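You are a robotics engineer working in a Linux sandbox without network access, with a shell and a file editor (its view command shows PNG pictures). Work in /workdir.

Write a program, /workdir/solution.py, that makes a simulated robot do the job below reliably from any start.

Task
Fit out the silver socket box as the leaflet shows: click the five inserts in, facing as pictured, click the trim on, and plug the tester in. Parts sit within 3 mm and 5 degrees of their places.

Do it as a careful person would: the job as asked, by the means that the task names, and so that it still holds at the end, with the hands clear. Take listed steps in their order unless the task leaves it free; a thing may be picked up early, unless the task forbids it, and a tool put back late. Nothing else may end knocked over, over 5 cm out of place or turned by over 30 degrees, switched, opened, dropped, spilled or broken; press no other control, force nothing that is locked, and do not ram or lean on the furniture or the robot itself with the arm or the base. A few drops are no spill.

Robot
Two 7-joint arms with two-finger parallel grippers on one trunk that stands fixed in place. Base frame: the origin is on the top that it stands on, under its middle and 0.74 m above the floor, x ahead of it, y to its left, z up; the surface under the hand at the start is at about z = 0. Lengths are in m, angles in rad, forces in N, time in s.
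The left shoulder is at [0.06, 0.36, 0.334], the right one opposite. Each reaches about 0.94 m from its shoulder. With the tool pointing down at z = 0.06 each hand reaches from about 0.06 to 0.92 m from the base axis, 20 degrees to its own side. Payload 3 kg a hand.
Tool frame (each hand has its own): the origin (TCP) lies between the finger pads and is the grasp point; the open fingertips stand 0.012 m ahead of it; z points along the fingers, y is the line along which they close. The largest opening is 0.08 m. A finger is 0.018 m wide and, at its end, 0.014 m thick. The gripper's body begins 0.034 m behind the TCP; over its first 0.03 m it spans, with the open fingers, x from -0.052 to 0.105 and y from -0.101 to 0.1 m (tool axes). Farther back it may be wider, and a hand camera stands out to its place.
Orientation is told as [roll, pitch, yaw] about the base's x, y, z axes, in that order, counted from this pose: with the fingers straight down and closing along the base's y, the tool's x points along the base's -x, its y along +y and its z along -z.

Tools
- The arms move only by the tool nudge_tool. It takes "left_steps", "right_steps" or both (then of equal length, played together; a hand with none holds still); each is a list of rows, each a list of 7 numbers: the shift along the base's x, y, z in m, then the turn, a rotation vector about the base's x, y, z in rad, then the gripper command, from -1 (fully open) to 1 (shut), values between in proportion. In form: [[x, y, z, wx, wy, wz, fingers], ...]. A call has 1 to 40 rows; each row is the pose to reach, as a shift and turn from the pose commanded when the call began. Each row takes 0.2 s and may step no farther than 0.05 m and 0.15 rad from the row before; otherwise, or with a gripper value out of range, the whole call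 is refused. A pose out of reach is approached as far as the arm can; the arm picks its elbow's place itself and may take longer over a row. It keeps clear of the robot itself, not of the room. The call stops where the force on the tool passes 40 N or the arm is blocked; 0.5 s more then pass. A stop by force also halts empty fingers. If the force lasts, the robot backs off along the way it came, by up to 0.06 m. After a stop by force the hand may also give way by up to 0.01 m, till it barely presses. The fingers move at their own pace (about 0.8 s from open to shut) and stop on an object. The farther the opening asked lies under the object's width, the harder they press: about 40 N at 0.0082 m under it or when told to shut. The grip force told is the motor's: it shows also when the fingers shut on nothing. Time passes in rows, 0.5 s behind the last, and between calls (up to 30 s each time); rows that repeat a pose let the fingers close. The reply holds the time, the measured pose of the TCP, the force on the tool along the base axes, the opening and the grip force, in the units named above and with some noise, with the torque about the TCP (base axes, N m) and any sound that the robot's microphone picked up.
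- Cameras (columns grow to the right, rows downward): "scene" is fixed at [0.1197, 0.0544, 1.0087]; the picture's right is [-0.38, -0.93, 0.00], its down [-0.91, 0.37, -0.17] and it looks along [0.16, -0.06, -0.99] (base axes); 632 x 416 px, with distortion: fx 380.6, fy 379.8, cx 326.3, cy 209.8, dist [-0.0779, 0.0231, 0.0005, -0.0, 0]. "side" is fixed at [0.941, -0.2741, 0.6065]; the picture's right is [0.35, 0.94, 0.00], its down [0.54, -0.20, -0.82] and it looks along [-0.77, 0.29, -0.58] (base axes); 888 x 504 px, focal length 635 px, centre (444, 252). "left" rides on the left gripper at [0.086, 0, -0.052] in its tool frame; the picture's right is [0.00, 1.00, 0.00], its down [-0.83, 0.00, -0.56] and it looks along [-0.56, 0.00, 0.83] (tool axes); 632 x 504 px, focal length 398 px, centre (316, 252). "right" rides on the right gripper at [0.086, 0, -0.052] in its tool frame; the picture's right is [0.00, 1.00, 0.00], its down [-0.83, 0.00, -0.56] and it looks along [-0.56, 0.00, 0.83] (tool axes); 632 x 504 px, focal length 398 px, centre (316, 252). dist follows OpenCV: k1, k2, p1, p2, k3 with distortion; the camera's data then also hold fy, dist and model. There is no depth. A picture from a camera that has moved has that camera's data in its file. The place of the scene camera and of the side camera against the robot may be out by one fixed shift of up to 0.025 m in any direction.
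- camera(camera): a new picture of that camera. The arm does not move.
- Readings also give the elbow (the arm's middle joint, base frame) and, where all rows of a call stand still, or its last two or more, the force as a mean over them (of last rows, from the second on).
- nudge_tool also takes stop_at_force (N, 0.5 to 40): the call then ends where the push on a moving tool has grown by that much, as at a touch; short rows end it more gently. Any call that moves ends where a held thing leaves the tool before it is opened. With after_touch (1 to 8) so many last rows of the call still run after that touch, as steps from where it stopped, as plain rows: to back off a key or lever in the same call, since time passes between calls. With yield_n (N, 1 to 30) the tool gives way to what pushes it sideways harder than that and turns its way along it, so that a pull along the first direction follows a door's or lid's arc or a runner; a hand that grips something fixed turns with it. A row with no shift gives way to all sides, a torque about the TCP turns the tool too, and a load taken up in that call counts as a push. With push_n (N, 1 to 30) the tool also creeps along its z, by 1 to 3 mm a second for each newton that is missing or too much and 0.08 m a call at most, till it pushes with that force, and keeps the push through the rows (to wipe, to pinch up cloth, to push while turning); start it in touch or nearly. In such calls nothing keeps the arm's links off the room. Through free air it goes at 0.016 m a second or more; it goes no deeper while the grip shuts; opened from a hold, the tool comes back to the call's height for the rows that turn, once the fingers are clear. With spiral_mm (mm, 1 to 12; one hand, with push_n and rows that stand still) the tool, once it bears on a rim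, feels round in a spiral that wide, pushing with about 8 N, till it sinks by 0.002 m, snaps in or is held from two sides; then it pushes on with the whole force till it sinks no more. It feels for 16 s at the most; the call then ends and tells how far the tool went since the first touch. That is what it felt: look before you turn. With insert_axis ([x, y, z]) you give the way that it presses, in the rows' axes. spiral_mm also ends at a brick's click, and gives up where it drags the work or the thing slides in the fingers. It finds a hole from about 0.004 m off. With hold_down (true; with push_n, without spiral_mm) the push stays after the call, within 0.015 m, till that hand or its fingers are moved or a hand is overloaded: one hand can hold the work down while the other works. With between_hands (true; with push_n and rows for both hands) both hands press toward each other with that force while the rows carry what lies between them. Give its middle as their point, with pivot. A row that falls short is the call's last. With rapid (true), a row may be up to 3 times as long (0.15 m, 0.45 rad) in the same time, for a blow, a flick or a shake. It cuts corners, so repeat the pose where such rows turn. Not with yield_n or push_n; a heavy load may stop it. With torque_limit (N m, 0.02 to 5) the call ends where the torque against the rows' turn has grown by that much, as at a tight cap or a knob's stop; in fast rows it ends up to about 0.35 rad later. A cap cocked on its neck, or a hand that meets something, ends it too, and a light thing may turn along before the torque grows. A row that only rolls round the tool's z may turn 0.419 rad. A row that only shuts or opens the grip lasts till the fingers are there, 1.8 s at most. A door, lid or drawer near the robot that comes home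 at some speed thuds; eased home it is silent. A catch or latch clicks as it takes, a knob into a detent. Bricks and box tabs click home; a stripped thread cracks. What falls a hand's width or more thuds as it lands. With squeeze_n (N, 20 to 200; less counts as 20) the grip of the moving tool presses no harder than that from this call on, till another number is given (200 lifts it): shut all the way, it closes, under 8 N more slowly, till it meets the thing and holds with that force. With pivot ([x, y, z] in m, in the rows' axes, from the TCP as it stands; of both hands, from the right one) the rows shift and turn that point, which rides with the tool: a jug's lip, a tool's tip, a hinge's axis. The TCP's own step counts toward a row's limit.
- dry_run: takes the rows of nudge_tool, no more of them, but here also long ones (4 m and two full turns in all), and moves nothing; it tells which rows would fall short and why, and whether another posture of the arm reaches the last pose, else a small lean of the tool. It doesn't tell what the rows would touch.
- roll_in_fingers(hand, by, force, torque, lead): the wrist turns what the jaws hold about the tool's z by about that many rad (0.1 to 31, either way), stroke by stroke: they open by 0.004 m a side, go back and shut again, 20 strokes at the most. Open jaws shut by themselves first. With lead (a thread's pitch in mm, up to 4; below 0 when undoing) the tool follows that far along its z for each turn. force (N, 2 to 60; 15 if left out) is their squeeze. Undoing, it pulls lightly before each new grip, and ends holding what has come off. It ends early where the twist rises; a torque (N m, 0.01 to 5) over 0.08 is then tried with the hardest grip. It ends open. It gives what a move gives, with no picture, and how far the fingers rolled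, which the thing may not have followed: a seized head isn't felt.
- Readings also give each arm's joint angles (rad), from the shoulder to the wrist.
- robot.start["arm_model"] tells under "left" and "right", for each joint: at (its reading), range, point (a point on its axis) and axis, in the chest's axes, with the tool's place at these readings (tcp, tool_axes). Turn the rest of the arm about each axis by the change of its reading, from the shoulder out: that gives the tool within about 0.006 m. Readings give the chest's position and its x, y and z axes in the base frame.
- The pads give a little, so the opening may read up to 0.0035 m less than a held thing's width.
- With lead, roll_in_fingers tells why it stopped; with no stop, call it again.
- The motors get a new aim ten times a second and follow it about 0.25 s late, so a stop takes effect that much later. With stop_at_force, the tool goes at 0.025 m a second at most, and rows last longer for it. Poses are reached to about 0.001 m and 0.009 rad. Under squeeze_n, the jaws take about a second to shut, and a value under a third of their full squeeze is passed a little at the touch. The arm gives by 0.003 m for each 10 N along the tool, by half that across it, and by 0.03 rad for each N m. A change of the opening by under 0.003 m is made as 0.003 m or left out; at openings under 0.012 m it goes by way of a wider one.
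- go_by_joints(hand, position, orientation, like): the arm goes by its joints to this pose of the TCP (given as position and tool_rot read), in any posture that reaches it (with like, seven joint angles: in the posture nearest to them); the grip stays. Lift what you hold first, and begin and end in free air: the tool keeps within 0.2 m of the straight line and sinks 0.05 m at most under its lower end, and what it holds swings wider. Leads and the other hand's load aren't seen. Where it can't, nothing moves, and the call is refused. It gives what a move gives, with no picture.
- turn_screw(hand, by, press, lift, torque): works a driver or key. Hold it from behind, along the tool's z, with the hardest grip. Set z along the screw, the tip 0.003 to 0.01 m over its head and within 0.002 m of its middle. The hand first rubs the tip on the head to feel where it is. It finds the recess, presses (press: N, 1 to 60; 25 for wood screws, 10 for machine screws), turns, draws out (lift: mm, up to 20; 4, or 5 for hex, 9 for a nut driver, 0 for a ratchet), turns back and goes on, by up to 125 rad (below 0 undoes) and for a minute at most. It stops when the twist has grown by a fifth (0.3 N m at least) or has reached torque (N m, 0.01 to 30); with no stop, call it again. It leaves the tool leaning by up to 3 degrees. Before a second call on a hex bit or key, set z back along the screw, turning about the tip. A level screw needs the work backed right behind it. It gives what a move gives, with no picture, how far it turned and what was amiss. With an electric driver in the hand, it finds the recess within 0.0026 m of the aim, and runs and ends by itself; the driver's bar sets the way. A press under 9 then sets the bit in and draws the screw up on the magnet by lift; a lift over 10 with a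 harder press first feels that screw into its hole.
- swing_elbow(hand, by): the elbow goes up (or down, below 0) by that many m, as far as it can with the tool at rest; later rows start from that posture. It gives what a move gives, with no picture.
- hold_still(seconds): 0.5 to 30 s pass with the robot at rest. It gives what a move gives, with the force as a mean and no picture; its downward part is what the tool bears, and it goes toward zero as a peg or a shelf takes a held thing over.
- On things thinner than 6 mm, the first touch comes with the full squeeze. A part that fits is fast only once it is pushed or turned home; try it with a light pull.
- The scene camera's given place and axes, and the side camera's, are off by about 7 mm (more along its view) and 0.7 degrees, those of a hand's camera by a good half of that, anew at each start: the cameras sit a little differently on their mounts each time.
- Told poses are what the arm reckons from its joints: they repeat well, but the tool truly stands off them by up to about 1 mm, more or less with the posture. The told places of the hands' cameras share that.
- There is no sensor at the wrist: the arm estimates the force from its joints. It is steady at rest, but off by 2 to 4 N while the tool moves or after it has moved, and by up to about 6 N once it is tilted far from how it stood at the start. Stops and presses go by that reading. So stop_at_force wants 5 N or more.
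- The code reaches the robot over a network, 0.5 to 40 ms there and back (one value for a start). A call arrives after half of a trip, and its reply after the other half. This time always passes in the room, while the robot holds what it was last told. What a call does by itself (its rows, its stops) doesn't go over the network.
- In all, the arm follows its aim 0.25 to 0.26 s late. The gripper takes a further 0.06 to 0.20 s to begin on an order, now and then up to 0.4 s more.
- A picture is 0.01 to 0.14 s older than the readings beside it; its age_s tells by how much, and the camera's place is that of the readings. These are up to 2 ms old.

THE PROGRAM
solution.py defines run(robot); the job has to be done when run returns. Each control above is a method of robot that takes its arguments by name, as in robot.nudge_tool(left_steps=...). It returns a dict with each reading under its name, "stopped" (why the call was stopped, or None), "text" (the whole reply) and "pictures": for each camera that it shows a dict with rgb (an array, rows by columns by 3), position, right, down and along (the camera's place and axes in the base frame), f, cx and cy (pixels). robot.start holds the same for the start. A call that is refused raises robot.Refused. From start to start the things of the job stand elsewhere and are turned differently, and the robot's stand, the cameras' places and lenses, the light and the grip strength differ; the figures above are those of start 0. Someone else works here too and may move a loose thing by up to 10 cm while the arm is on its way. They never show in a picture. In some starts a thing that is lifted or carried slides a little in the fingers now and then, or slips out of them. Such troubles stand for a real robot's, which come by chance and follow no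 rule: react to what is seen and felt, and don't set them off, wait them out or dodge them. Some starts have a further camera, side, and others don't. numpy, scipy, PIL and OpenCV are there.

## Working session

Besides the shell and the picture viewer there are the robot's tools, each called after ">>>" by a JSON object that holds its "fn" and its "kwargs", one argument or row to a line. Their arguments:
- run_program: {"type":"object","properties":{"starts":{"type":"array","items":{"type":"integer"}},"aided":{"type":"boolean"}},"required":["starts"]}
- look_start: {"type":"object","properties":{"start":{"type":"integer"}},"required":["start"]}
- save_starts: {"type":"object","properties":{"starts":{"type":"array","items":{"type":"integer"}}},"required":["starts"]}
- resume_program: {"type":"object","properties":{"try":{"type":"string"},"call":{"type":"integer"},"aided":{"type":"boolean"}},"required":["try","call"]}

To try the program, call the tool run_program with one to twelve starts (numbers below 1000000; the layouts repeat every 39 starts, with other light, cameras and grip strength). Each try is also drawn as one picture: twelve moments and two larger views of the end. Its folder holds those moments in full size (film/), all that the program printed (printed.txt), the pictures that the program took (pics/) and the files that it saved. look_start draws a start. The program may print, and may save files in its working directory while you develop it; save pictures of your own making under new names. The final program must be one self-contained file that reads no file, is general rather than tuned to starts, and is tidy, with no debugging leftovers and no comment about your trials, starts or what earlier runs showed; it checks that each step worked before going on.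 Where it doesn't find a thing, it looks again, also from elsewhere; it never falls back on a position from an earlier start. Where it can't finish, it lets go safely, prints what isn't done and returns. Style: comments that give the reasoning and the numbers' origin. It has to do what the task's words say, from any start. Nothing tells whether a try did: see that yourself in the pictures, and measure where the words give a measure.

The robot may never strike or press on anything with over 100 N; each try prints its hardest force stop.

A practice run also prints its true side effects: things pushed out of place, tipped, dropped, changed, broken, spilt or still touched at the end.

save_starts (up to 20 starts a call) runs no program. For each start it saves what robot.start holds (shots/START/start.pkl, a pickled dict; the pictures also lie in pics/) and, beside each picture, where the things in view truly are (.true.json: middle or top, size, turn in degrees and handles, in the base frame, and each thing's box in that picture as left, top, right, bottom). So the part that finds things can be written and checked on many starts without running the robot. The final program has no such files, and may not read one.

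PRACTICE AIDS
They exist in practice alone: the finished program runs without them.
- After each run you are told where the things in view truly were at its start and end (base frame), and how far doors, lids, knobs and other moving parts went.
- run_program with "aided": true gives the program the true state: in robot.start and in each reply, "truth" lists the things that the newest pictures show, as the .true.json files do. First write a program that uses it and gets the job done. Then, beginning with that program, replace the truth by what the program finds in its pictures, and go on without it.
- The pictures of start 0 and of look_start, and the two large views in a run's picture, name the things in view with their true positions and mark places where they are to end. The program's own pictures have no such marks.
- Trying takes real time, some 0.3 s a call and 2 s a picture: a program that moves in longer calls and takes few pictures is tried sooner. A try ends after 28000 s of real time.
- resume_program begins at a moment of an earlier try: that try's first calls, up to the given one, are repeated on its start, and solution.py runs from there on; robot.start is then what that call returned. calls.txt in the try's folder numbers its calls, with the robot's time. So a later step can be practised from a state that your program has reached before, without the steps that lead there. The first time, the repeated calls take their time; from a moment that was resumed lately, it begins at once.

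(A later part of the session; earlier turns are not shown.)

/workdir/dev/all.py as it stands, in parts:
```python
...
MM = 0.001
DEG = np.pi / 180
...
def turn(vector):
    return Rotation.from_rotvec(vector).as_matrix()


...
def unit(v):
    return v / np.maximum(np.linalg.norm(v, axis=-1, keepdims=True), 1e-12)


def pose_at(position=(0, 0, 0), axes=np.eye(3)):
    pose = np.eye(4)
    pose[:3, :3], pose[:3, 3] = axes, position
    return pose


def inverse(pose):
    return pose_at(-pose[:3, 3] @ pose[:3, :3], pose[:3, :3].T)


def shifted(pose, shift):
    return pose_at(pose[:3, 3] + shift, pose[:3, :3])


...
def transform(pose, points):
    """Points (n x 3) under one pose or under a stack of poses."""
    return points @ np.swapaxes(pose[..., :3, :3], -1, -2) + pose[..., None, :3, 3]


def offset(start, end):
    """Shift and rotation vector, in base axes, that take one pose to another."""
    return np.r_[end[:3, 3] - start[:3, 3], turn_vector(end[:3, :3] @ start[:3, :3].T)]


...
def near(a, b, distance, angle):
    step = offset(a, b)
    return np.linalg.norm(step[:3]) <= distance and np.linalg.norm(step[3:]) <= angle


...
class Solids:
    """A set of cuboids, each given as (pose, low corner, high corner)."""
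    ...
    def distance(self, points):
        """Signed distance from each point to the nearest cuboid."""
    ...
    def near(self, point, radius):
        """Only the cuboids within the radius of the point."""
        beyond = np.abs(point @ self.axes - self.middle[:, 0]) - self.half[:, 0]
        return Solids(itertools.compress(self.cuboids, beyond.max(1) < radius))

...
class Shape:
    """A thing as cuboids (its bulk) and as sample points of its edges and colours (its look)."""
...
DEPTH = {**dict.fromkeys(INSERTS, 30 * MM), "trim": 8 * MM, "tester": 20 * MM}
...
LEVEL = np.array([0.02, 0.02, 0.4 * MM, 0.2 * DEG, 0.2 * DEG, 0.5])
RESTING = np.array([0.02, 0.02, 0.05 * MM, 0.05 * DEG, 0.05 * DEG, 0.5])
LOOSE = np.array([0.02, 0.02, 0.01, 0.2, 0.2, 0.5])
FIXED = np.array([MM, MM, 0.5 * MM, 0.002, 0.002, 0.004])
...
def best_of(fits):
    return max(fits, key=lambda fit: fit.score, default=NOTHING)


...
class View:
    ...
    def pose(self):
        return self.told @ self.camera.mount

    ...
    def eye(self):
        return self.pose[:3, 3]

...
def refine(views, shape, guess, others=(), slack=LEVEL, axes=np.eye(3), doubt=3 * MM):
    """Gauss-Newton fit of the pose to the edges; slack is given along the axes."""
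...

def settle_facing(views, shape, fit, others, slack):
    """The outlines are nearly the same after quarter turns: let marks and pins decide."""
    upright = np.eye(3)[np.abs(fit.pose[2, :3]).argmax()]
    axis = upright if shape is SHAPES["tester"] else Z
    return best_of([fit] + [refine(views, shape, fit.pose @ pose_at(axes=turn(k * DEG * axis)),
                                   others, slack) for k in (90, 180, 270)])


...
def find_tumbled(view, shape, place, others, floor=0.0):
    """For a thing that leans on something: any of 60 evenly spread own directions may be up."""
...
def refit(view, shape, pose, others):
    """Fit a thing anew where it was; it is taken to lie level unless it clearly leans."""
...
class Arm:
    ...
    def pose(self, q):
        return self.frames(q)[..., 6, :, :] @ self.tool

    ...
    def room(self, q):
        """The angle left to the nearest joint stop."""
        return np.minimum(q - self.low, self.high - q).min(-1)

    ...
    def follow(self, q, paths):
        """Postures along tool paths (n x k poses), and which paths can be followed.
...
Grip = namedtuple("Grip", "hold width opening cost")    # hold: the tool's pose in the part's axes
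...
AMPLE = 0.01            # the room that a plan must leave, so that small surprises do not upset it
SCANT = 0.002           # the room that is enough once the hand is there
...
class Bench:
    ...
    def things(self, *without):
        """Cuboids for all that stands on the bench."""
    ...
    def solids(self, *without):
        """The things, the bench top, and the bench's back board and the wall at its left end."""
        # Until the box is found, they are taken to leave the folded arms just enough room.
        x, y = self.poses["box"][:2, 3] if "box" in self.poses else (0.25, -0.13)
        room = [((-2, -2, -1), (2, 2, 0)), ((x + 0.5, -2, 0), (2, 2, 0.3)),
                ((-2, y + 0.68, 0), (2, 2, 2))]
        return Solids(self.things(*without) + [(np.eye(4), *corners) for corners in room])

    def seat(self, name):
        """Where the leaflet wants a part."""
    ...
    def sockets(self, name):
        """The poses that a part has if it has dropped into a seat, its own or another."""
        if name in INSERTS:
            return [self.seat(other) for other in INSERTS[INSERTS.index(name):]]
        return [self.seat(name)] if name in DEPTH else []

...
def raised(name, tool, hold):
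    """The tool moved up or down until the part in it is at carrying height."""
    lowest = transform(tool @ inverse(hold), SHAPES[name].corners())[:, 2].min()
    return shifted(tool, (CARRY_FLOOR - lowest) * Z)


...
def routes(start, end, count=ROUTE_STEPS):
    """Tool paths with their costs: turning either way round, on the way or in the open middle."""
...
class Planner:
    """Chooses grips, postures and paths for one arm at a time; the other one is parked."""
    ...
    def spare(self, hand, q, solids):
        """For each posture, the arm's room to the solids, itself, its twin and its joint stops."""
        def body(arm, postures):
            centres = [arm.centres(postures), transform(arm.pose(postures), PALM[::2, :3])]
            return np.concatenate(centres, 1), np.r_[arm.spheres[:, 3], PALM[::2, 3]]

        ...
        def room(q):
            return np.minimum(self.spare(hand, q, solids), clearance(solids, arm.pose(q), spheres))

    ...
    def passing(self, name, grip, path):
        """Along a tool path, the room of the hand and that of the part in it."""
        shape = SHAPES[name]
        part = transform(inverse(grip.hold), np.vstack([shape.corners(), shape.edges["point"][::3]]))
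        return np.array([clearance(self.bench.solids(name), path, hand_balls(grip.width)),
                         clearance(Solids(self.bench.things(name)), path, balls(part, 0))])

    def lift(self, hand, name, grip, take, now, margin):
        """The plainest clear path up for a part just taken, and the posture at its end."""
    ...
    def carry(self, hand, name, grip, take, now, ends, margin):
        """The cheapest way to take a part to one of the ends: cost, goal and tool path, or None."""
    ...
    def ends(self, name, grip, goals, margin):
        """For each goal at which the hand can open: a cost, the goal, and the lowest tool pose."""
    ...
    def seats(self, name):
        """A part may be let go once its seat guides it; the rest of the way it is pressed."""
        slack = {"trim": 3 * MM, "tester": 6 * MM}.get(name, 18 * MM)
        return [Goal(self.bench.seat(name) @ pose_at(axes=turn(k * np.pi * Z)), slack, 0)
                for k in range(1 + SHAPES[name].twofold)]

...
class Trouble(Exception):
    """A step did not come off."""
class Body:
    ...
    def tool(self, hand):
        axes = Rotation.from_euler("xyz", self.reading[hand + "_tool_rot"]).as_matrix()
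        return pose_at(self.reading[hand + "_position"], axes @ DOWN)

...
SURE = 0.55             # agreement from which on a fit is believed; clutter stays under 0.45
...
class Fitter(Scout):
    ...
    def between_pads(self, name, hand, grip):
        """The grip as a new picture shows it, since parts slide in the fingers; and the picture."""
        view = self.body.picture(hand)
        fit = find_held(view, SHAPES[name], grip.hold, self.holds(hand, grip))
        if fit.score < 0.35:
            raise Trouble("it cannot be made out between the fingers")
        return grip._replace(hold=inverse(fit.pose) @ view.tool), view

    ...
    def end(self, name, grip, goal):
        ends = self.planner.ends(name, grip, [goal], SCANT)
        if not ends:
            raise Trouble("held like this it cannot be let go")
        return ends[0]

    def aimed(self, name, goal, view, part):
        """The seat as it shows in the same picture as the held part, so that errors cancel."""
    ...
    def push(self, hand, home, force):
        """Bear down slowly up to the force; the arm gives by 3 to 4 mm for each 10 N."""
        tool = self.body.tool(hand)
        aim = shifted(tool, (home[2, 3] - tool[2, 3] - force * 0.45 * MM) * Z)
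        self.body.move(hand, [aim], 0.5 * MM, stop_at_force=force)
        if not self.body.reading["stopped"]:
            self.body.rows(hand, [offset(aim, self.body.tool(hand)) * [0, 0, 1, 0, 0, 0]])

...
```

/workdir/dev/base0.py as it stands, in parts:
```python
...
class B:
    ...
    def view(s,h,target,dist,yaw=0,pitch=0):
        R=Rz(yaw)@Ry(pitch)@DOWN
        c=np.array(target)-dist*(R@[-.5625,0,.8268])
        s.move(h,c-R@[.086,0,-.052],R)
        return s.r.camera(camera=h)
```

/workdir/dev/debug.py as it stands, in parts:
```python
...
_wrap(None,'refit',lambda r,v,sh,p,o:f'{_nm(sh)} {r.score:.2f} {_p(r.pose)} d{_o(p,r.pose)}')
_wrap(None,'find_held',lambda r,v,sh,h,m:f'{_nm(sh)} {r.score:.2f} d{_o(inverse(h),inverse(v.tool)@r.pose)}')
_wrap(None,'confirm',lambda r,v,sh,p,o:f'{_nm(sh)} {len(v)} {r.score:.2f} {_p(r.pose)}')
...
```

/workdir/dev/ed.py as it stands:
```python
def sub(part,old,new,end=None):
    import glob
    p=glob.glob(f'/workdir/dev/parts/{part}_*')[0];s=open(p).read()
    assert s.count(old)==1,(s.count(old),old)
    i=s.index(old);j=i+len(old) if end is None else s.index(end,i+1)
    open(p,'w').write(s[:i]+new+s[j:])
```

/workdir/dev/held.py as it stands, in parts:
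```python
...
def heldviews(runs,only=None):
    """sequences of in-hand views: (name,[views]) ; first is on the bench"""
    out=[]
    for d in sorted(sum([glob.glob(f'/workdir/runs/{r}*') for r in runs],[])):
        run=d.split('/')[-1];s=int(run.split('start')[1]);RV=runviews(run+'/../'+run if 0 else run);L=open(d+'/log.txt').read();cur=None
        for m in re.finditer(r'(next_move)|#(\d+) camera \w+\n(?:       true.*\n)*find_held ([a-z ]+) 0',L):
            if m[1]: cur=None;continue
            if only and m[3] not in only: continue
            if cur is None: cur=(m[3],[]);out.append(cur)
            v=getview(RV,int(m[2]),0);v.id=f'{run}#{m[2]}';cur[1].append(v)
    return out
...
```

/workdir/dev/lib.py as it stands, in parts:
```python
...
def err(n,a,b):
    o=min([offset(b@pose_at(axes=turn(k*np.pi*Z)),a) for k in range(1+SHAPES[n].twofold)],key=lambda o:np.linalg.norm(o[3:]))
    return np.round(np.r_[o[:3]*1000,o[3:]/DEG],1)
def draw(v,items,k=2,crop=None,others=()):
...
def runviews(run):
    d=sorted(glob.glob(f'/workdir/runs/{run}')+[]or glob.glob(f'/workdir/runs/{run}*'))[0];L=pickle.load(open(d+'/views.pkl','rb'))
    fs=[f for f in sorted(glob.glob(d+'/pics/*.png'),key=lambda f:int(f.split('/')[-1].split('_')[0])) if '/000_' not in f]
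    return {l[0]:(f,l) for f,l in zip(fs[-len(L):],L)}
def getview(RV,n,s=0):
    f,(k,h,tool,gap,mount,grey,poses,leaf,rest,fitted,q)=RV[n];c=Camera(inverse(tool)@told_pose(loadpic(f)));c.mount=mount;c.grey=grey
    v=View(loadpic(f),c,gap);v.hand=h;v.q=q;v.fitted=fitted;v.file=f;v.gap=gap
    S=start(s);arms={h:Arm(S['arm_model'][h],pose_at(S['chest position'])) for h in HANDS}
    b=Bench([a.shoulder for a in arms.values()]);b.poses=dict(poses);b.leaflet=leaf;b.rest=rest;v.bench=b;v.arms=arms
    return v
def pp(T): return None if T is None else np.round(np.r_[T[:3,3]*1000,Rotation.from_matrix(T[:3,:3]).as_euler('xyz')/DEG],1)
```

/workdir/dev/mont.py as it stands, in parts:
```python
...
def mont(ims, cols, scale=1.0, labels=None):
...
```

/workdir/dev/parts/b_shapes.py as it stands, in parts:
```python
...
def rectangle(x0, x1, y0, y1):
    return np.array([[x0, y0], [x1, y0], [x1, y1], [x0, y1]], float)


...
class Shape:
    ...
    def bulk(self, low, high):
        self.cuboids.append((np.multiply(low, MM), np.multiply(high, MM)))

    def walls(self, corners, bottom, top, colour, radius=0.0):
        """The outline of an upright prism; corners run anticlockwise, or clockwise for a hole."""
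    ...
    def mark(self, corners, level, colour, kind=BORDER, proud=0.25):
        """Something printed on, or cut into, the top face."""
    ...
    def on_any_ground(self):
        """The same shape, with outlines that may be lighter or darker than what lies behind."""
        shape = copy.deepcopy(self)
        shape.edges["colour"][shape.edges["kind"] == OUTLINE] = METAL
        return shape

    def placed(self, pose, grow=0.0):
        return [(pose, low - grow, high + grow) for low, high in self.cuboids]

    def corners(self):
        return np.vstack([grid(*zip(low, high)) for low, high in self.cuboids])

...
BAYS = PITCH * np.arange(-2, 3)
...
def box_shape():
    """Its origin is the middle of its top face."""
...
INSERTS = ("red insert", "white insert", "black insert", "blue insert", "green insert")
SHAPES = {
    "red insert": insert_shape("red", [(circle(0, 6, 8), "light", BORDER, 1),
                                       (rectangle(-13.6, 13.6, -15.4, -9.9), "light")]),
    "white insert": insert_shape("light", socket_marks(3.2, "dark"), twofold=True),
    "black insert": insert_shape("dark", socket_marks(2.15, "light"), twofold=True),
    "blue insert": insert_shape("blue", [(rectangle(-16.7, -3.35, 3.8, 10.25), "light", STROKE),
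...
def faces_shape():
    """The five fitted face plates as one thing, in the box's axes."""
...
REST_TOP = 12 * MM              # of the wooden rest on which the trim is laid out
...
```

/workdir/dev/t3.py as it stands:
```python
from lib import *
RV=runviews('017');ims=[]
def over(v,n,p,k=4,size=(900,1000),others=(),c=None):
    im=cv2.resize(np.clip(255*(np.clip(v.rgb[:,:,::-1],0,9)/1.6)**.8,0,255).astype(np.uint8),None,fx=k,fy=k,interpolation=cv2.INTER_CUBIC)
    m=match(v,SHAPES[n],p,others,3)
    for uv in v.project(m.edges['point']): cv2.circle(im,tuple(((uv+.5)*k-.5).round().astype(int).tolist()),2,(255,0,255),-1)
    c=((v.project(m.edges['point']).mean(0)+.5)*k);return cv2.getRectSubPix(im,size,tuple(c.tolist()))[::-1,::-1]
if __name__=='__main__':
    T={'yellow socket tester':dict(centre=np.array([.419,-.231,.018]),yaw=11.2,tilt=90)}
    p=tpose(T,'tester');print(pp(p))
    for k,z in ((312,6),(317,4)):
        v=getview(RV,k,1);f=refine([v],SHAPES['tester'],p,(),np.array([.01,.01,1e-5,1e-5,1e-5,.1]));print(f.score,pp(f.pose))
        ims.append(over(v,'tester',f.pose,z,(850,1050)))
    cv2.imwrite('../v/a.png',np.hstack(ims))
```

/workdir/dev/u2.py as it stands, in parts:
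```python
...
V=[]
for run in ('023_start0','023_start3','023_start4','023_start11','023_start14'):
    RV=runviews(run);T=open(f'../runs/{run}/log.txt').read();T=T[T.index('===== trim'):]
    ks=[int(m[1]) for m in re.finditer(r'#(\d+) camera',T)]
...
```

```bash
cd /workdir/dev && cat > e1.py <<'E'
from ed import sub
sub('b','''        shape.walls(rectangle(x - 23.1, x + 23.1, -23.1, 23.1)[::-1], -3.8, 3.8, "dark")
''','''        window = rectangle(x - 23.1, x + 23.1, -23.1, 23.1)
        shape.walls(window[::-1], -3.8, 3.8, "dark")
        shape.mark(window, 3.8, "any", proud=0)
''')
sub('b','''def faces_shape():''','''def fitted_box(count):
    """The box together with the face plates of its first so many inserts."""
    shape = box_shape()
    for name, x in zip(INSERTS[:count], BAYS):
        shape.bulk((x - 22.5, -22.5, 0), (x + 22.5, 22.5, 8))
        for key in ("edges", "patches"):
            own, added = getattr(shape, key), getattr(SHAPES[name], key).copy()
            added["point"] += np.multiply((x, 0, -11), MM)
            covered = np.abs(own["point"][:, :2] / MM - (x, 0)).max(1) < 22.5
            setattr(shape, key, np.append(own[~covered], added[added["point"][:, 2] > 0]))
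    return shape


''',end='# How far each part goes')
sub('c','''    upright = np.eye(3)[np.abs(fit.pose[2, :3]).argmax()]''','''    upright = np.eye(3)[np.abs(fit.pose[2, :3]).argmax()]
    axis = upright if shape is SHAPES["tester"] else Z
    fits = [fit] + [refine(views, shape, fit.pose @ pose_at(axes=turn(k * DEG * axis)), others, slack)
                    for k in (90, 180, 270)]
    # Pins that would stick in another thing are hidden by it, so no picture speaks against them.
    return max(fits, key=lambda fit: fit.score - np.mean(
        Solids(others).distance(transform(fit.pose, shape.corners())) < -4 * MM))


''',end='def find_resting')
sub('c','''    # Distance shows worst. If a known floor''','''    # Distance shows worst. If a known floor is near, the thing is slid onto it along the sight.
    sight = flat.pose[:3, 3] - view.eye
    for floor in (0, REST_TOP) if shape is SHAPES["trim"] else (0,):
        height = transform(flat.pose, shape.corners())[:, 2].min() - floor
        if (-5 * MM if floor else -0.02) < height < 5 * MM and unit(sight)[2] < -0.3:
            flat = refine([view], shape, shifted(flat.pose, -sight * height / sight[2]), others, RESTING)
            if height < 0:
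                return flat
    return flat if flat.score > fit.score - 0.06 else fit


def find_seated(view, shape, guess, others):
    """Fit a part in a seat, which only lets it stand proud, unless it clearly lies otherwise."""
    guided, free = refine([view], shape, guess, others, GUIDED), refit(view, shape, guess, others)
    turned = not near(guided.pose, free.pose, 1, 45 * DEG)
    return free if free.score > guided.score + (0.03 if turned else 0.1) else guided


''',end='def find_held')
sub('c','''SLIDING = np''','''GUIDED = np.array([0.2 * MM, 0.2 * MM, 5 * MM, 0.001, 0.001, 0.002])
SLIDING = np''')
sub('c','''    shape = shape.on_any_ground()
''','''    # Only the trim is darker than whatever it is carried over.
    shape = shape if shape is SHAPES["trim"] else shape.on_any_ground()
''')
sub('g','''                          + [refit(view, shape, pose, others) for pose in self.bench.sockets(name)])''','''                          + [find_seated(view, shape, pose, others) for pose in self.bench.sockets(name)])''')
sub('g','''fits += [refit(view, shape, pose, others) for view in views for''','''fits += [find_seated(view, shape, pose, others) for view in views for''')
sub('g','''            if fit.score > SURE:
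                bench.poses[name] = fit.pose
            elif fit.score < (0.45 if name == target else 0.35):''','''            if fit.score < CLEAR and name == target and name != "trim":
                floor = max(transform(pose, shape.corners())[:, 2].min(), 0)
                other = find_tumbled(view, shape, pose[:3, 3], others, floor)
                fit = refit(view, shape, other.pose, others) if other.score > fit.score + 0.05 else fit
            if fit.score > SURE:
                bench.poses[name] = fit.pose
            elif fit.score < (0.45 if name == target else 0.35):''')
sub('g','''clutter stays under 0.45
''','''clutter stays under 0.45
CLEAR = 0.75            # from close by, a right pose scores more than this, a nearly right one less
''')
sub('g','''        mark = {"trim": "faces"''','''        box, shape = bench.poses["box"], fitted_box(len(self.fitted))
        around = bench.things(name, "box", *self.fitted) + SHAPES[name].placed(part, MM)
        seen = refine([view], shape, box, around, FIXED, doubt=2 * MM).pose
        return goal._replace(pose=seen @ inverse(box) @ goal.pose)

''',end='    def put_down')
sub('g','''            poses[name] = body.tool(hand) @ inverse(grip.hold)
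        except Trouble:''','''            proud = offset(plan.goal.pose @ grip.hold, body.tool(hand))[2]
            poses[name] = shifted(plan.goal.pose, proud * Z * bool(plan.goal.slack))
        except Trouble:''')
sub('g','''        fit = best_of(refit(view, SHAPES[name], guess, bench.things(name))''','''        fit = best_of(find_seated(view, SHAPES[name], guess, bench.things(name))''')
sub('g','''    def push(self, hand, home, force):''','''    def push(self, hand, home, force):
        """Bear down slowly up to the force; arm and pads give by up to 5 mm for each 10 N."""
        way = self.body.tool(hand)[2, 3] - home[2, 3] + force * 0.5 * MM
        for rows in np.array_split(np.full(int(way / (0.5 * MM)), -0.5 * MM), int(way / 0.02) + 1):
            if not self.body.rows(hand, np.outer(rows.cumsum(), UP), stop_at_force=force):
                return
        raise Trouble("nothing bore up against the push")

''',end='    def try_pull')
sub('g','''np.outer((0.7, 1.4, 2), np.r_[MM * Z, 0, 0, 0])''','''np.outer((0.7, 1.4, 2), MM * UP)''')
sub('f','''FINGERTIP = 0.012       # how far the fingers reach past the TCP
''','''UP = np.r_[Z, 0, 0, 0]      # as a row's shift and turn
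''')
E
python e1.py && sed -i 's/"metal"/"any"/g; s/METAL/ANY/g' parts/*.py && sed -i 's/^ANY = COLOURS.index("any") .*/ANY = COLOURS.index("any")      # for edges that may rise or drop, as on bare metal/' parts/b_shapes.py && sed -i "s/_wrap(None,'find_held'/_wrap(None,'find_seated',lambda r,v,sh,p,o:f'{_nm(sh)} {r.score:.2f} {_p(r.pose)} d{_o(p,r.pose)}')\n_wrap(None,'find_held'/" debug.py
cat > u4.py <<'E'
from t3 import *
import re
for run in ('023_start0','023_start3','023_start4','023_start11','023_start14'):
    RV=runviews(run);T=open(f'../runs/{run}/log.txt').read()
    print(run)
    if 'tester' in T[T.index('===== trim'):]:
      TT=T[T.index('===== trim'):T.index('===== tester') if '===== tester' in T else None]
      for m in list(re.finditer(r'#(\d+) camera \w+\n(?:       true.*\n)*refit trim',TT))[:7]:
        v=getview(RV,int(m[1]),0);b=v.bench;s=b.seat('trim');f=find_seated(v,SHAPES['trim'],s,b.things('trim'));g=refit(v,SHAPES['trim'],b.poses.get('trim',s),b.things('trim'))
        print(m[1],round(f.score,2),err('trim',f.pose,s),round(g.score,2),pp(g.pose))
    # aimed
    for m in re.finditer(r'#(\d+) camera \w+\n(?:       true.*\n)*find_held ([a-z ]+) 0.*\naimed (.*) \(',T):
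        v=getview(RV,int(m[1]),0);b=v.bench;n=m[2]
        if n=='trim' and run=='023_start0': continue
        hold=pose_at((0,0,.02 if n in INSERTS else .01),b.seat(n)[:3,:3].T@v.tool[:3,:3])
        f=refine([v],fitted_box(len(v.fitted)),b.poses['box'],b.things(n,'box',*v.fitted)+SHAPES[n].placed(v.tool@inverse(hold),2*MM),FIXED,doubt=2*MM)
        print('   ',m[1],n,round(f.score,2),(offset(b.seat(n),f.pose@inverse(b.poses['box'])@b.seat(n))[:3]*1000).round(1),m[3][:17])
E
python u4.py
```

```text
023_start0
182 0.2 [-0.   0.   0.4 -0.  -0.  -0. ] 0.84 [399.5 -55.4  16.1  -0.    0.1  86.5]
205 0.65 [ 0.   0.3  1.4 -0.  -0.  -0.1] 0.6 [300.2 -19.5  47.6   0.   -0.1  89.3]
224 0.64 [ 0.3  0.1  1.2  0.  -0.  -0.1] 0.61 [300.5 -19.1  47.7   0.    0.1  89.2]
245 0.73 [ 0.3 -0.   1.6 -0.  -0.  -0.1] 0.77 [300.4 -25.9  47.   -0.   -0.   89.2]
255 0.79 [ 0.  -0.   0.2  0.2  2.2  0.1] 0.81 [299.1 -26.   47.9  -2.9  -0.1 -90.7]
257 0.78 [ 0.3 -0.3 -0.   0.1  3.2  0.1] 0.78 [300.4 -25.1  46.   -3.2   0.1 -90.5]
259 0.74 [ 0.1 -0.2  0.3 -0.  -0.  -0.1] 0.71 [300.2 -24.8  46.1  -0.   -0.1 -90.7]
    38 red insert 0.44 [-0.1 -0.   0.1] [-0.1 -0.   0.1  
    40 red insert 0.48 [-0.1  0.1  0.2] [-0.1  0.1  0.2  
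    69 white insert 0.84 [-0.4 -0.3 -0.3] [-0.5 -0.4 -0.1 -
    71 white insert 0.83 [-0.4 -0.1 -0.2] [-0.4 -0.2 -0.   
    96 black insert 0.66 [ 0.4 -0.1  0.1] [ 0.4 -0.4 -0.1  
    98 black insert 0.47 [ 0.6 -0.2  0.3] [ 0.  0. -0.  0. 
    127 blue insert 0.09 [1.2 0.2 0.2] [ 1.4  0.2  0.2 -
    129 blue insert 0.08 [ 0.2  0.  -0. ] [ 1.5  0.   0.1 -
    155 green insert 0.0 [ 0. -0. -0.] [ 1.7 -0.   0.  -
    157 green insert 0.0 [ 0.  0. -0.] [ 0.1  0.   0.  -
    530 tester 0.6 [-0.7 -0.9  0.5] [-0.5 -1.   0.6 -
    532 tester 0.49 [-0.9 -0.7  0.4] [-0.7 -0.8  0.4 -
023_start3
197 0.31 [ 0.2  0.2  0.2  0.   0.  -0.1] 0.91 [389.1  25.6  16.3  -0.    0.   91.3]
218 0.85 [-0.2  0.2  1.8 -0.  -0.   0.1] 0.86 [299.6 -25.1  47.9  -0.    0.1  89.8]
228 0.79 [ 0.2  0.2  0.3 -0.  -0.  -0. ] 0.77 [300.1 -25.6  46.7   0.    0.1  89.6]
    37 red insert 0.0 [-0.4 -0.1  0.1] [-0.4 -0.1  0.1  
    39 red insert 0.0 [-0.  0.  0.] [-0.  -0.2  0.1  
    73 white insert 0.18 [-0.7  1.1  0.5] [-0.7  1.1  0.5  
    75 white insert 0.25 [-0.8  0.9  0.5] [-0.8  0.9  0.6  
    108 black insert 0.76 [0.3 0.  0.2] [ 0.3 -0.2  0.   
    110 black insert 0.78 [ 0.2  0.  -0.2] [-0.  0. -0. -0. 
    142 blue insert 0.07 [-0.1  0.9  0. ] [-0.1  0.9  0.   
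    144 blue insert 0.11 [-0.1  1.3 -0.1] [-0.1  1.3 -0.1  
    174 green insert 0.0 [0.5 0.2 0. ] [ 0.5  0.2  0.  -
    176 green insert 0.0 [-0. -0.  0.] [ 0.   0.2  0.1 -
    204 trim 0.73 [-0.5  0.1  0.4] [-0.5  0.1  0.4  
    206 trim 0.7 [-0.   0.5  0.1] [ 0.   0.6 -0.2  
    239 tester 0.63 [-0.6 -0.6  0.4] [-0.7 -0.6  0.4  
    241 tester 0.54 [ 0.  -0.4  0. ] [-0.1 -0.4  0.   
023_start4
194 0.0 [ 0.  -0.  -0.2  0.   0.   0. ] 0.57 [423.2  29.9  16.2  -0.    0.1  99.3]
216 0.76 [-0.6  0.   1.5 -0.  -0.   0.3] 0.8 [299.5 124.   46.9  -0.   -0.   90.3]
226 0.74 [ 0.2 -0.3  0.8  0.  -0.   0.4] 0.81 [300.4 124.5  46.    0.    0.  -89.5]
    40 red insert 0.0 [ 0.2 -0.3  0. ] [-1.  -0.3  0.1  
    42 red insert 0.0 [-0.  -0.2  0.1] [ 0.  -0.   0.1 -
    73 white insert 0.37 [ 0.8 -0.8 -0. ] [ 0.8 -0.8 -0.   
    75 white insert 0.15 [ 1.  -0.8 -0. ] [ 1.  -0.8 -0.  -
    105 black insert 0.86 [0.  0.3 0.5] [-0.   0.2  0.6 -
    107 black insert 0.75 [ 0.3 -0.2  0.1] [ 0.2 -0.4  0.1 -
    143 blue insert 0.59 [-1.2 -0.7 -0.8] [-0.9 -0.5 -0.1  
    145 blue insert 0.62 [-1.5 -0.9 -0.8] [ 0.  -0.3  0.1 -
    172 green insert 0.49 [-1.5 -0.9 -0.6] [-1.2 -0.6  0.  -
    174 green insert 0.51 [-1.5 -1.  -0.6] [ 0.  -0.6  0.1 -
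    201 trim 0.52 [-1.1 -0.5 -0. ] [-1.1 -0.5 -0.  -
    203 trim 0.26 [-1.1 -0.5 -0.4] [-1.1 -0.5 -0.4 -
    255 tester 0.62 [-0.3  0.3 -0.4] [-0.5  0.4 -0.5  
    257 tester 0.54 [ 0.   0.4 -0.2] [-0.3  0.4 -0.2  
023_start11
207 0.58 [-1.1 -1.9 -1.6 -0.1 -0.   0.2] 0.83 [390.   49.1  16.1   0.    0.  100.2]
228 0.78 [ 0.3  0.   1.7 -0.  -0.  -0.1] 0.81 [300.1 -26.   47.1   0.   -0.   89.6]
238 0.79 [-0.1  0.4  0.6 -0.1  2.5 -0. ] 0.8 [298.  -25.5  49.1  -3.6  -0.  -90.4]
240 0.8 [-1.3 -0.5  2.9  0.2  4.5  0.1] 0.8 [298.5 -26.   48.7  -4.6   0.2 -90.3]
242 0.75 [-0.  -0.2  0.9  0.  -0.  -0.1] 0.68 [299.8 -26.1  46.3  -3.1  -0.4 -90.5]
259 0.79 [-0.  -0.3  1.7 -0.  -0.  -0.2] 0.79 [299.7 -25.9  47.4  -0.    0.  -90.5]
269 0.71 [-0.3 -0.3  0.3  0.  -0.  -0. ] 0.72 [299.3 -26.   45.9   0.    0.1 -90.4]
    36 red insert 0.48 [-0.9 -0.1  0.1] [-0.9 -0.1  0.1  
    38 red insert 0.47 [-0.8 -0.1  0.4] [-0.8 -0.1  0.5  
    77 white insert 0.86 [-0.3 -0.2  0.1] [-0.4 -0.6  0.   
    79 white insert 0.87 [-0.3  0.   0.1] [-0.5 -0.1  0.2 -
    111 black insert 0.13 [0.6 0.4 0.1] [ 0.6  0.4  0.1  
    113 black insert 0.16 [0.5 0.2 0.2] [ 0.5  0.2  0.3  
    151 blue insert 0.81 [1.  0.4 0.5] [ 0.8  0.2  0.2 -
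    153 blue insert 0.74 [0.7 0.5 0.3] [ 0.3 -0.  -0.2  
    182 green insert 0.52 [1.5 0.1 0.2] [ 1.5 -0.2  0.2 -
    184 green insert 0.5 [1.5 0.5 0.4] [ 0. -0.  0.  0. 
    214 trim 0.68 [-0.1  0.1  0.3] [-0.1  0.1  0.3 -
    216 trim 0.57 [-0.1  0.1  0.5] [-0.1  0.2  0.5  
    249 trim 0.68 [-0.   0.3  0.5] [-0.   0.3  0.4 -
    251 trim 0.48 [-0.2  0.3  0.1] [-0.2 -0.1 -0.3 -
    283 tester 0.56 [0.4 0.1 0.2] [ 0.3  0.1  0.2 -
    285 tester 0.24 [0.3 0.3 0.3] [ 0.6  0.3  0.2  
    327 tester 0.59 [-0.5 -0.4  0.6] [-0.6 -0.5  0.6 -
    329 tester 0.35 [-0.9 -0.   0.2] [-0.6 -0.1  0.2 -
023_start14
    48 red insert 0.89 [ 0.8 -0.2 -0.5] [ 0.8 -0.2 -0.6  
    50 red insert 0.62 [ 0.6 -0.4 -0.6] [ 0.6 -0.4 -0.7  
    82 white insert 0.85 [ 0.5  0.  -0.5] [ 0.4 -0.1 -0.5  
    84 white insert 0.86 [ 0.7  0.3 -0.6] [ 0.4  0.2 -0.7  
    112 black insert 0.8 [-0.1 -0.2 -0.4] [-0.2 -0.1 -0.2 -
    114 black insert 0.59 [ 0.3 -0.1 -0.4] [ 0.  0. -0.  0. 
    142 blue insert 0.65 [ 0.5 -0.3 -0.7] [ 0.2  0.1 -0.3  
    144 blue insert 0.56 [ 0.6 -0.6 -0.3] [ 0.  0. -0. -0. 
    176 green insert 0.53 [ 0.2 -0.2 -0.9] [-0.1  0.1 -0.4  
    178 green insert 0.46 [ 0.4 -0.3 -0.5] [ 0.  0. -0. -0. 
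```

```bash
cd /workdir/dev && cat > u5.py <<'E'
from t3 import *
ims=[]
for run,k in (('023_start0',155),('023_start0',157),('023_start0',127),('023_start4',40),('023_start4',143),('023_start11',285)):
    v=getview(runviews(run),k,0);SHAPES['x']=fitted_box(len(v.fitted))
    ims.append(cv2.resize(draw(v,[('x',v.bench.poses['box'])]),(632,504),interpolation=cv2.INTER_AREA))
cv2.imwrite('../v/a.png',mont(ims,3))
E
python u5.py
```

```text
(no output)
```

View /workdir/v/a.png

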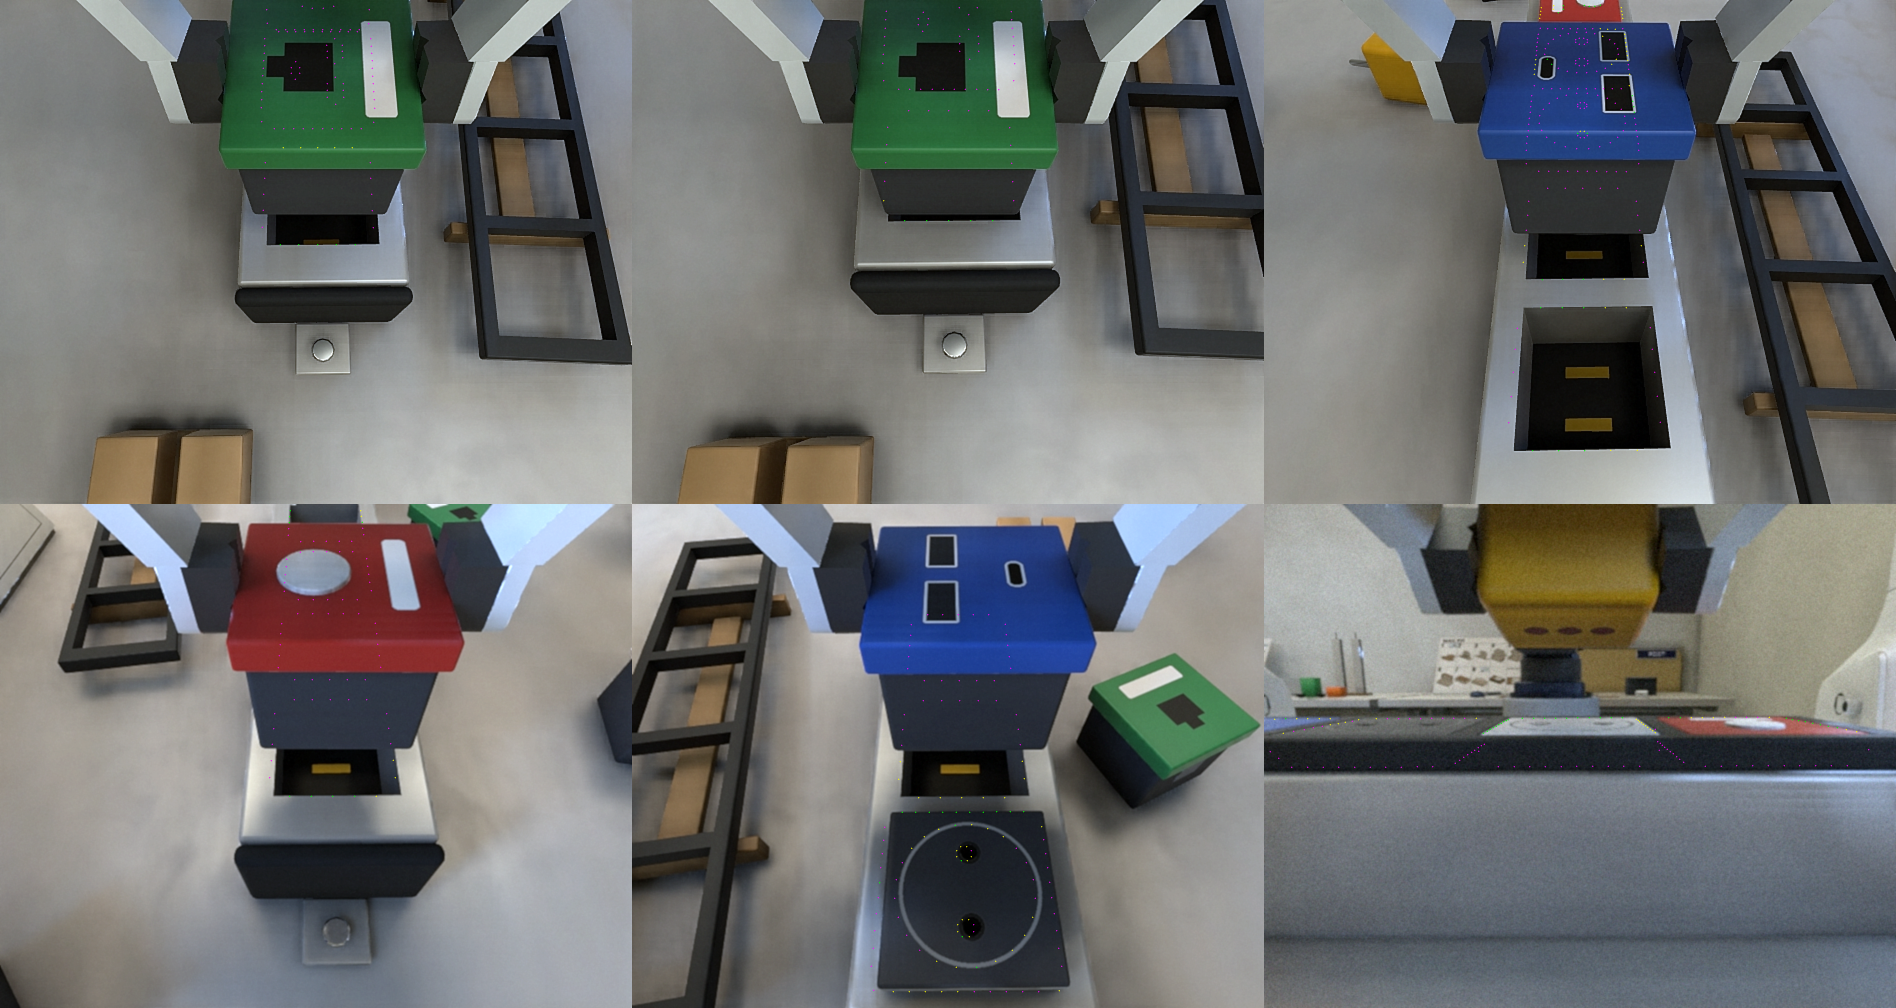

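```bash
cd /workdir/dev && cat > e1.py <<'E'
from ed import sub
sub('b','''Shape("light", spacing=7)''','''Shape("light")''')
sub('c','''5 * MM, 0.001, 0.001, 0.002])''','''5 * MM, 0.0002, 0.0002, 0.002])''')
sub('c','''def settle_facing(''','''def best_twin(views, shape, fit, others, slack):
    """Try the poses that look nearly the same: quarter turns or, for the trim, a bar's width along."""
    upright = np.eye(3)[np.abs(fit.pose[2, :3]).argmax()]
    axis = upright if shape is SHAPES["tester"] else Z
    changes = ([pose_at(x * MM * X) for x in (-6, 6)] if shape is SHAPES["trim"]
               else [pose_at(axes=turn(k * DEG * axis)) for k in (90, 180, 270)])
    fits = [fit] + [refine(views, shape, fit.pose @ change, others, slack) for change in changes]
    # Pins that would stick in another thing are hidden by it, so no picture speaks against them.
    buried = [np.mean(Solids(others).distance(transform(pose, shape.corners())) < -4 * MM)
              for _, pose in fits]
    return fits[np.argmax([score for score, _ in fits] + 0.02 * np.eye(len(fits))[0] - buried)]


''',end='def find_resting')
sub('c','''    fit = refine([view], shape, pose, others, LOOSE)
    if shape is not''','''    fit = best_twin([view], shape, refine([view], shape, pose, others, LOOSE), others, LOOSE)
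''',end='    up = fit.pose')
sub('c','''    return best_of(refine([view], shape, fit.pose, others, doubt=6 * MM) for view in views
                   for fit in''','''    return best_of(best_twin([view], shape, refine([view], shape, fit.pose, others, doubt=6 * MM),
                             others, LEVEL) for view in views
                   for fit in''')
sub('g','''    def aimed(self''','''    def box_in(self, view, guess, name, grip):
        """The box as it shows in the same picture as the held part, so that errors cancel."""
        around = self.bench.things(name, "box", *INSERTS[:len(self.fitted)])
        around += SHAPES[name].placed(view.tool @ inverse(grip.hold), MM)
        return refine([view], fitted_box(len(self.fitted)), guess, around, FIXED, doubt=3.5 * MM).pose

''',end='    def put_down')
sub('g','''        body = self.body
        for _ in range(3):
            for _ in range(2):''','''        body, box = self.body, self.bench.poses["box"]
        seat = inverse(box) @ goal.pose
        for _ in range(3):
            for _ in range(2):
                grip, view = self.between_pads(name, hand, grip)
                box = self.box_in(view, box, name, grip)
                release = self.end(name, grip, goal)[2][2, 3]
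                mouth = shifted(box @ seat @ grip.hold, DEPTH[name] * Z)
''',end='                poised =')
E
python e1.py && sed -i 's/settle_facing/best_twin/g' parts/*.py && sed -i "s/^_wrap(Fitter,'aimed'.*/_wrap(Fitter,'box_in',lambda r,s,v,g,n,*a:f'{_o(s.bench.seat(n),r@inverse(s.bench.poses[\"box\"])@s.bench.seat(n))}')/" debug.py && sed -i 's/doubt=2\*MM/doubt=3.5*MM/' u4.py && python u4.py | grep -v '^    .* \(tester\|trim\|white\|black\)'
cat > u6.py <<'E'
from t3 import *
v=getview(runviews('023_start14'),34,14);b=v.bench;P=Planner(v.arms,b);n='red insert'
hold=inverse(b.poses[n])@v.tool
for d in ((0,0,0),(-.0012,0,.0008),(.0012,0,-.0008)):
  g=Grip(hold@pose_at(d),.045,.061,0)
  for m in (SCANT,AMPLE):
    e=P.ends(n,g,P.seats(n),m);up,q=P.lift('left',n,g,v.tool,v.q['left'],m);w=P.carry('left',n,g,v.tool,v.q['left'],e,m)
    print(pp(e[0][2]),up is not None,w is not None)
print(v.q['left'])
over_=raised(n,e[0][2],g.hold);release=e[0][2]
for l,r in routes(up[-1],over_):
    qq,good=v.arms['left'].follow(q[None],np.array([[*r,release]]));print(good,P.spare('left',qq[0],b.solids(n)).min(),v.arms['left'].room(qq).min(),P.passing(n,g,r).min(1),qq[0,-1])
E
python u6.py
```

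```text
023_start0
182 0.19 [-0.1  0.   0.4 -0.  -0.  -0. ] 0.84 [399.5 -55.4  16.1  -0.    0.1  86.5]
205 0.65 [ 0.   0.3  1.4 -0.  -0.  -0.1] 0.81 [300.1 -25.9  47.4   0.   -0.   89.3]
224 0.64 [ 0.3  0.1  1.2  0.  -0.  -0.1] 0.83 [300.4 -25.9  47.2  -0.   -0.   89.2]
245 0.74 [ 0.3 -0.   1.6 -0.  -0.  -0.1] 0.77 [300.4 -25.9  47.   -0.   -0.   89.2]
255 0.79 [ 0.  -0.   0.2  0.2  2.2  0.1] 0.81 [299.1 -26.   47.9  -2.9  -0.1 -90.7]
257 0.82 [ 0.6  5.7 -0.6  0.1  2.8  0.1] 0.82 [300.7 -19.1  45.4  -2.8   0.1 -90.5]
259 0.74 [ 0.1 -0.2  0.4 -0.  -0.  -0.1] 0.71 [300.2 -24.8  46.1  -0.   -0.1 -90.7]
    38 red insert 0.45 [-0.3 -0.   0.1] [-0.1 -0.   0.1  
    40 red insert 0.49 [-0.3  0.1  0.2] [-0.1  0.1  0.2  
    127 blue insert 0.09 [1.2 0.2 0.2] [ 1.4  0.2  0.2 -
    129 blue insert 0.13 [1.3 0.  0.1] [ 1.5  0.   0.1 -
    155 green insert 0.0 [ 1.8 -0.   0. ] [ 1.7 -0.   0.  -
    157 green insert 0.0 [ 0.  0. -0.] [ 0.1  0.   0.  -
023_start3
197 0.31 [ 0.3  0.2  0.2  0.   0.  -0.1] 0.91 [389.1  25.6  16.3  -0.    0.   91.3]
218 0.85 [-0.2  0.2  1.8 -0.  -0.   0.1] 0.86 [299.6 -25.1  47.9  -0.    0.1  89.8]
228 0.78 [ 0.2  0.2  0.3 -0.  -0.  -0. ] 0.77 [300.1 -25.6  46.7   0.    0.1  89.6]
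    37 red insert 0.0 [-0.3 -0.1  0.1] [-0.4 -0.1  0.1  
    39 red insert 0.0 [-0.  0.  0.] [-0.  -0.2  0.1  
    142 blue insert 0.07 [-0.1  0.9 -0. ] [-0.1  0.9  0.   
    144 blue insert 0.11 [-0.1  1.3 -0.2] [-0.1  1.3 -0.1  
    174 green insert 0.0 [0.5 0.2 0. ] [ 0.5  0.2  0.  -
    176 green insert 0.0 [-0. -0.  0.] [ 0.   0.2  0.1 -
023_start4
194 0.0 [ 0.  -0.  -0.2  0.   0.   0. ] 0.8 [424.1  24.2  16.2  -0.1   0.1  99.3]
216 0.76 [-0.6 -0.1  1.4 -0.  -0.   0.3] 0.8 [299.5 124.   46.9  -0.   -0.   90.3]
226 0.74 [ 0.2 -0.4  0.8  0.  -0.   0.4] 0.81 [300.4 124.5  46.    0.    0.  -89.5]
    40 red insert 0.0 [-1.1 -0.4 -0.1] [-1.  -0.3  0.1  
    42 red insert 0.0 [-0.  0.  0.] [ 0.  -0.   0.1 -
    143 blue insert 0.59 [-1.1 -0.7 -0.7] [-0.9 -0.5 -0.1  
    145 blue insert 0.62 [-1.5 -0.9 -0.9] [ 0.  -0.3  0.1 -
    172 green insert 0.5 [-1.4 -0.9 -0.5] [-1.2 -0.6  0.  -
    174 green insert 0.51 [-1.5 -1.1 -0.7] [ 0.  -0.6  0.1 -
023_start11
207 0.58 [-1.1 -1.9 -1.6 -0.1 -0.   0.2] 0.83 [390.   49.1  16.1   0.    0.  100.2]
228 0.79 [ 0.3  0.   1.7 -0.  -0.  -0.1] 0.81 [300.1 -26.   47.1   0.   -0.   89.6]
238 0.79 [-0.1  0.4  0.6 -0.1  2.5 -0. ] 0.8 [298.  -25.5  49.1  -3.6  -0.  -90.4]
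240 0.8 [-1.3 -0.5  2.9  0.2  4.5  0.1] 0.8 [298.5 -26.   48.7  -4.6   0.2 -90.3]
242 0.75 [-0.  -0.2  0.9  0.  -0.  -0.1] 0.68 [299.8 -26.1  46.3  -3.1  -0.4 -90.5]
259 0.79 [ 0.  -0.3  1.7 -0.  -0.  -0.2] 0.79 [299.7 -25.9  47.4  -0.    0.  -90.5]
269 0.71 [-0.3 -0.3  0.3  0.  -0.  -0. ] 0.72 [299.3 -26.   45.9   0.    0.1 -90.4]
    36 red insert 0.48 [-0.9 -0.1  0.1] [-0.9 -0.1  0.1  
    38 red insert 0.48 [-0.8 -0.1  0.4] [-0.8 -0.1  0.5  
    151 blue insert 0.82 [1.  0.4 0.5] [ 0.8  0.2  0.2 -
    153 blue insert 0.75 [0.8 0.5 0.4] [ 0.3 -0.  -0.2  
    182 green insert 0.52 [1.5 0.1 0.2] [ 1.5 -0.2  0.2 -
    184 green insert 0.5 [1.5 0.5 0.4] [ 0. -0.  0.  0. 
023_start14
    48 red insert 0.9 [ 0.7 -0.3 -0.6] [ 0.8 -0.2 -0.6  
    50 red insert 0.65 [ 0.4 -0.6 -0.9] [ 0.6 -0.4 -0.7  
    142 blue insert 0.65 [ 0.3 -0.3 -0.7] [ 0.2  0.1 -0.3  
    144 blue insert 0.56 [ 0.6 -0.6 -0.3] [ 0.  0. -0. -0. 
    176 green insert 0.54 [ 0.  -0.2 -0.8] [-0.1  0.1 -0.4  
    178 green insert 0.46 [ 0.4 -0.3 -0.5] [ 0.  0. -0. -0. 
[ 299.5   79.5   56.1 -179.9   -0.1   90.7] True True
[ 299.5   79.5   56.1 -179.9   -0.1   90.7] True True
[ 299.6   78.3   55.3 -179.9   -0.1   90.7] True True
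[ 299.6   78.3   55.3 -179.9   -0.1   90.7] True True
[ 299.5   80.7   54.9 -179.9   -0.1   90.7] True True
[ 299.5   80.7   54.9 -179.9   -0.1   90.7] True True
[ 0.67   0.424  0.506  2.524 -0.703  0.314 -0.318]
[False] 0.03088586785563055 0.21079713778225173 [0.0262 0.0265] [ 0.2382  0.2175  0.4848  2.7747 -0.5681  0.1991 -0.2863]
[False] 0.031622571662795564 0.21081714441863708 [0.0271 0.0265] [ 0.2178  0.2194  0.5016  2.7731 -0.5838  0.2021 -0.2749]
[False] 0.0316259002704129 0.210839335136086 [0.029  0.0265] [ 0.2046  0.2194  0.5131  2.7722 -0.5908  0.2044 -0.2699]
[False] -0.36990284484293423 -2.4660189656195617 [0.0326 0.0265] [-0.6989  0.8948  1.2571  2.6625 -1.468   0.8429 -6.0298]
[False] -0.3710961343508681 -2.4739742290057873 [0.0349 0.0265] [-0.6849  0.8613  1.2468  2.6635 -1.4503  0.8112 -6.0337]
[False] -0.4441269946360259 -2.9608466309068393 [0.0526 0.0265] [-0.1519  0.3196  0.7119  2.7572 -0.8613  0.2815 -6.2228]
```

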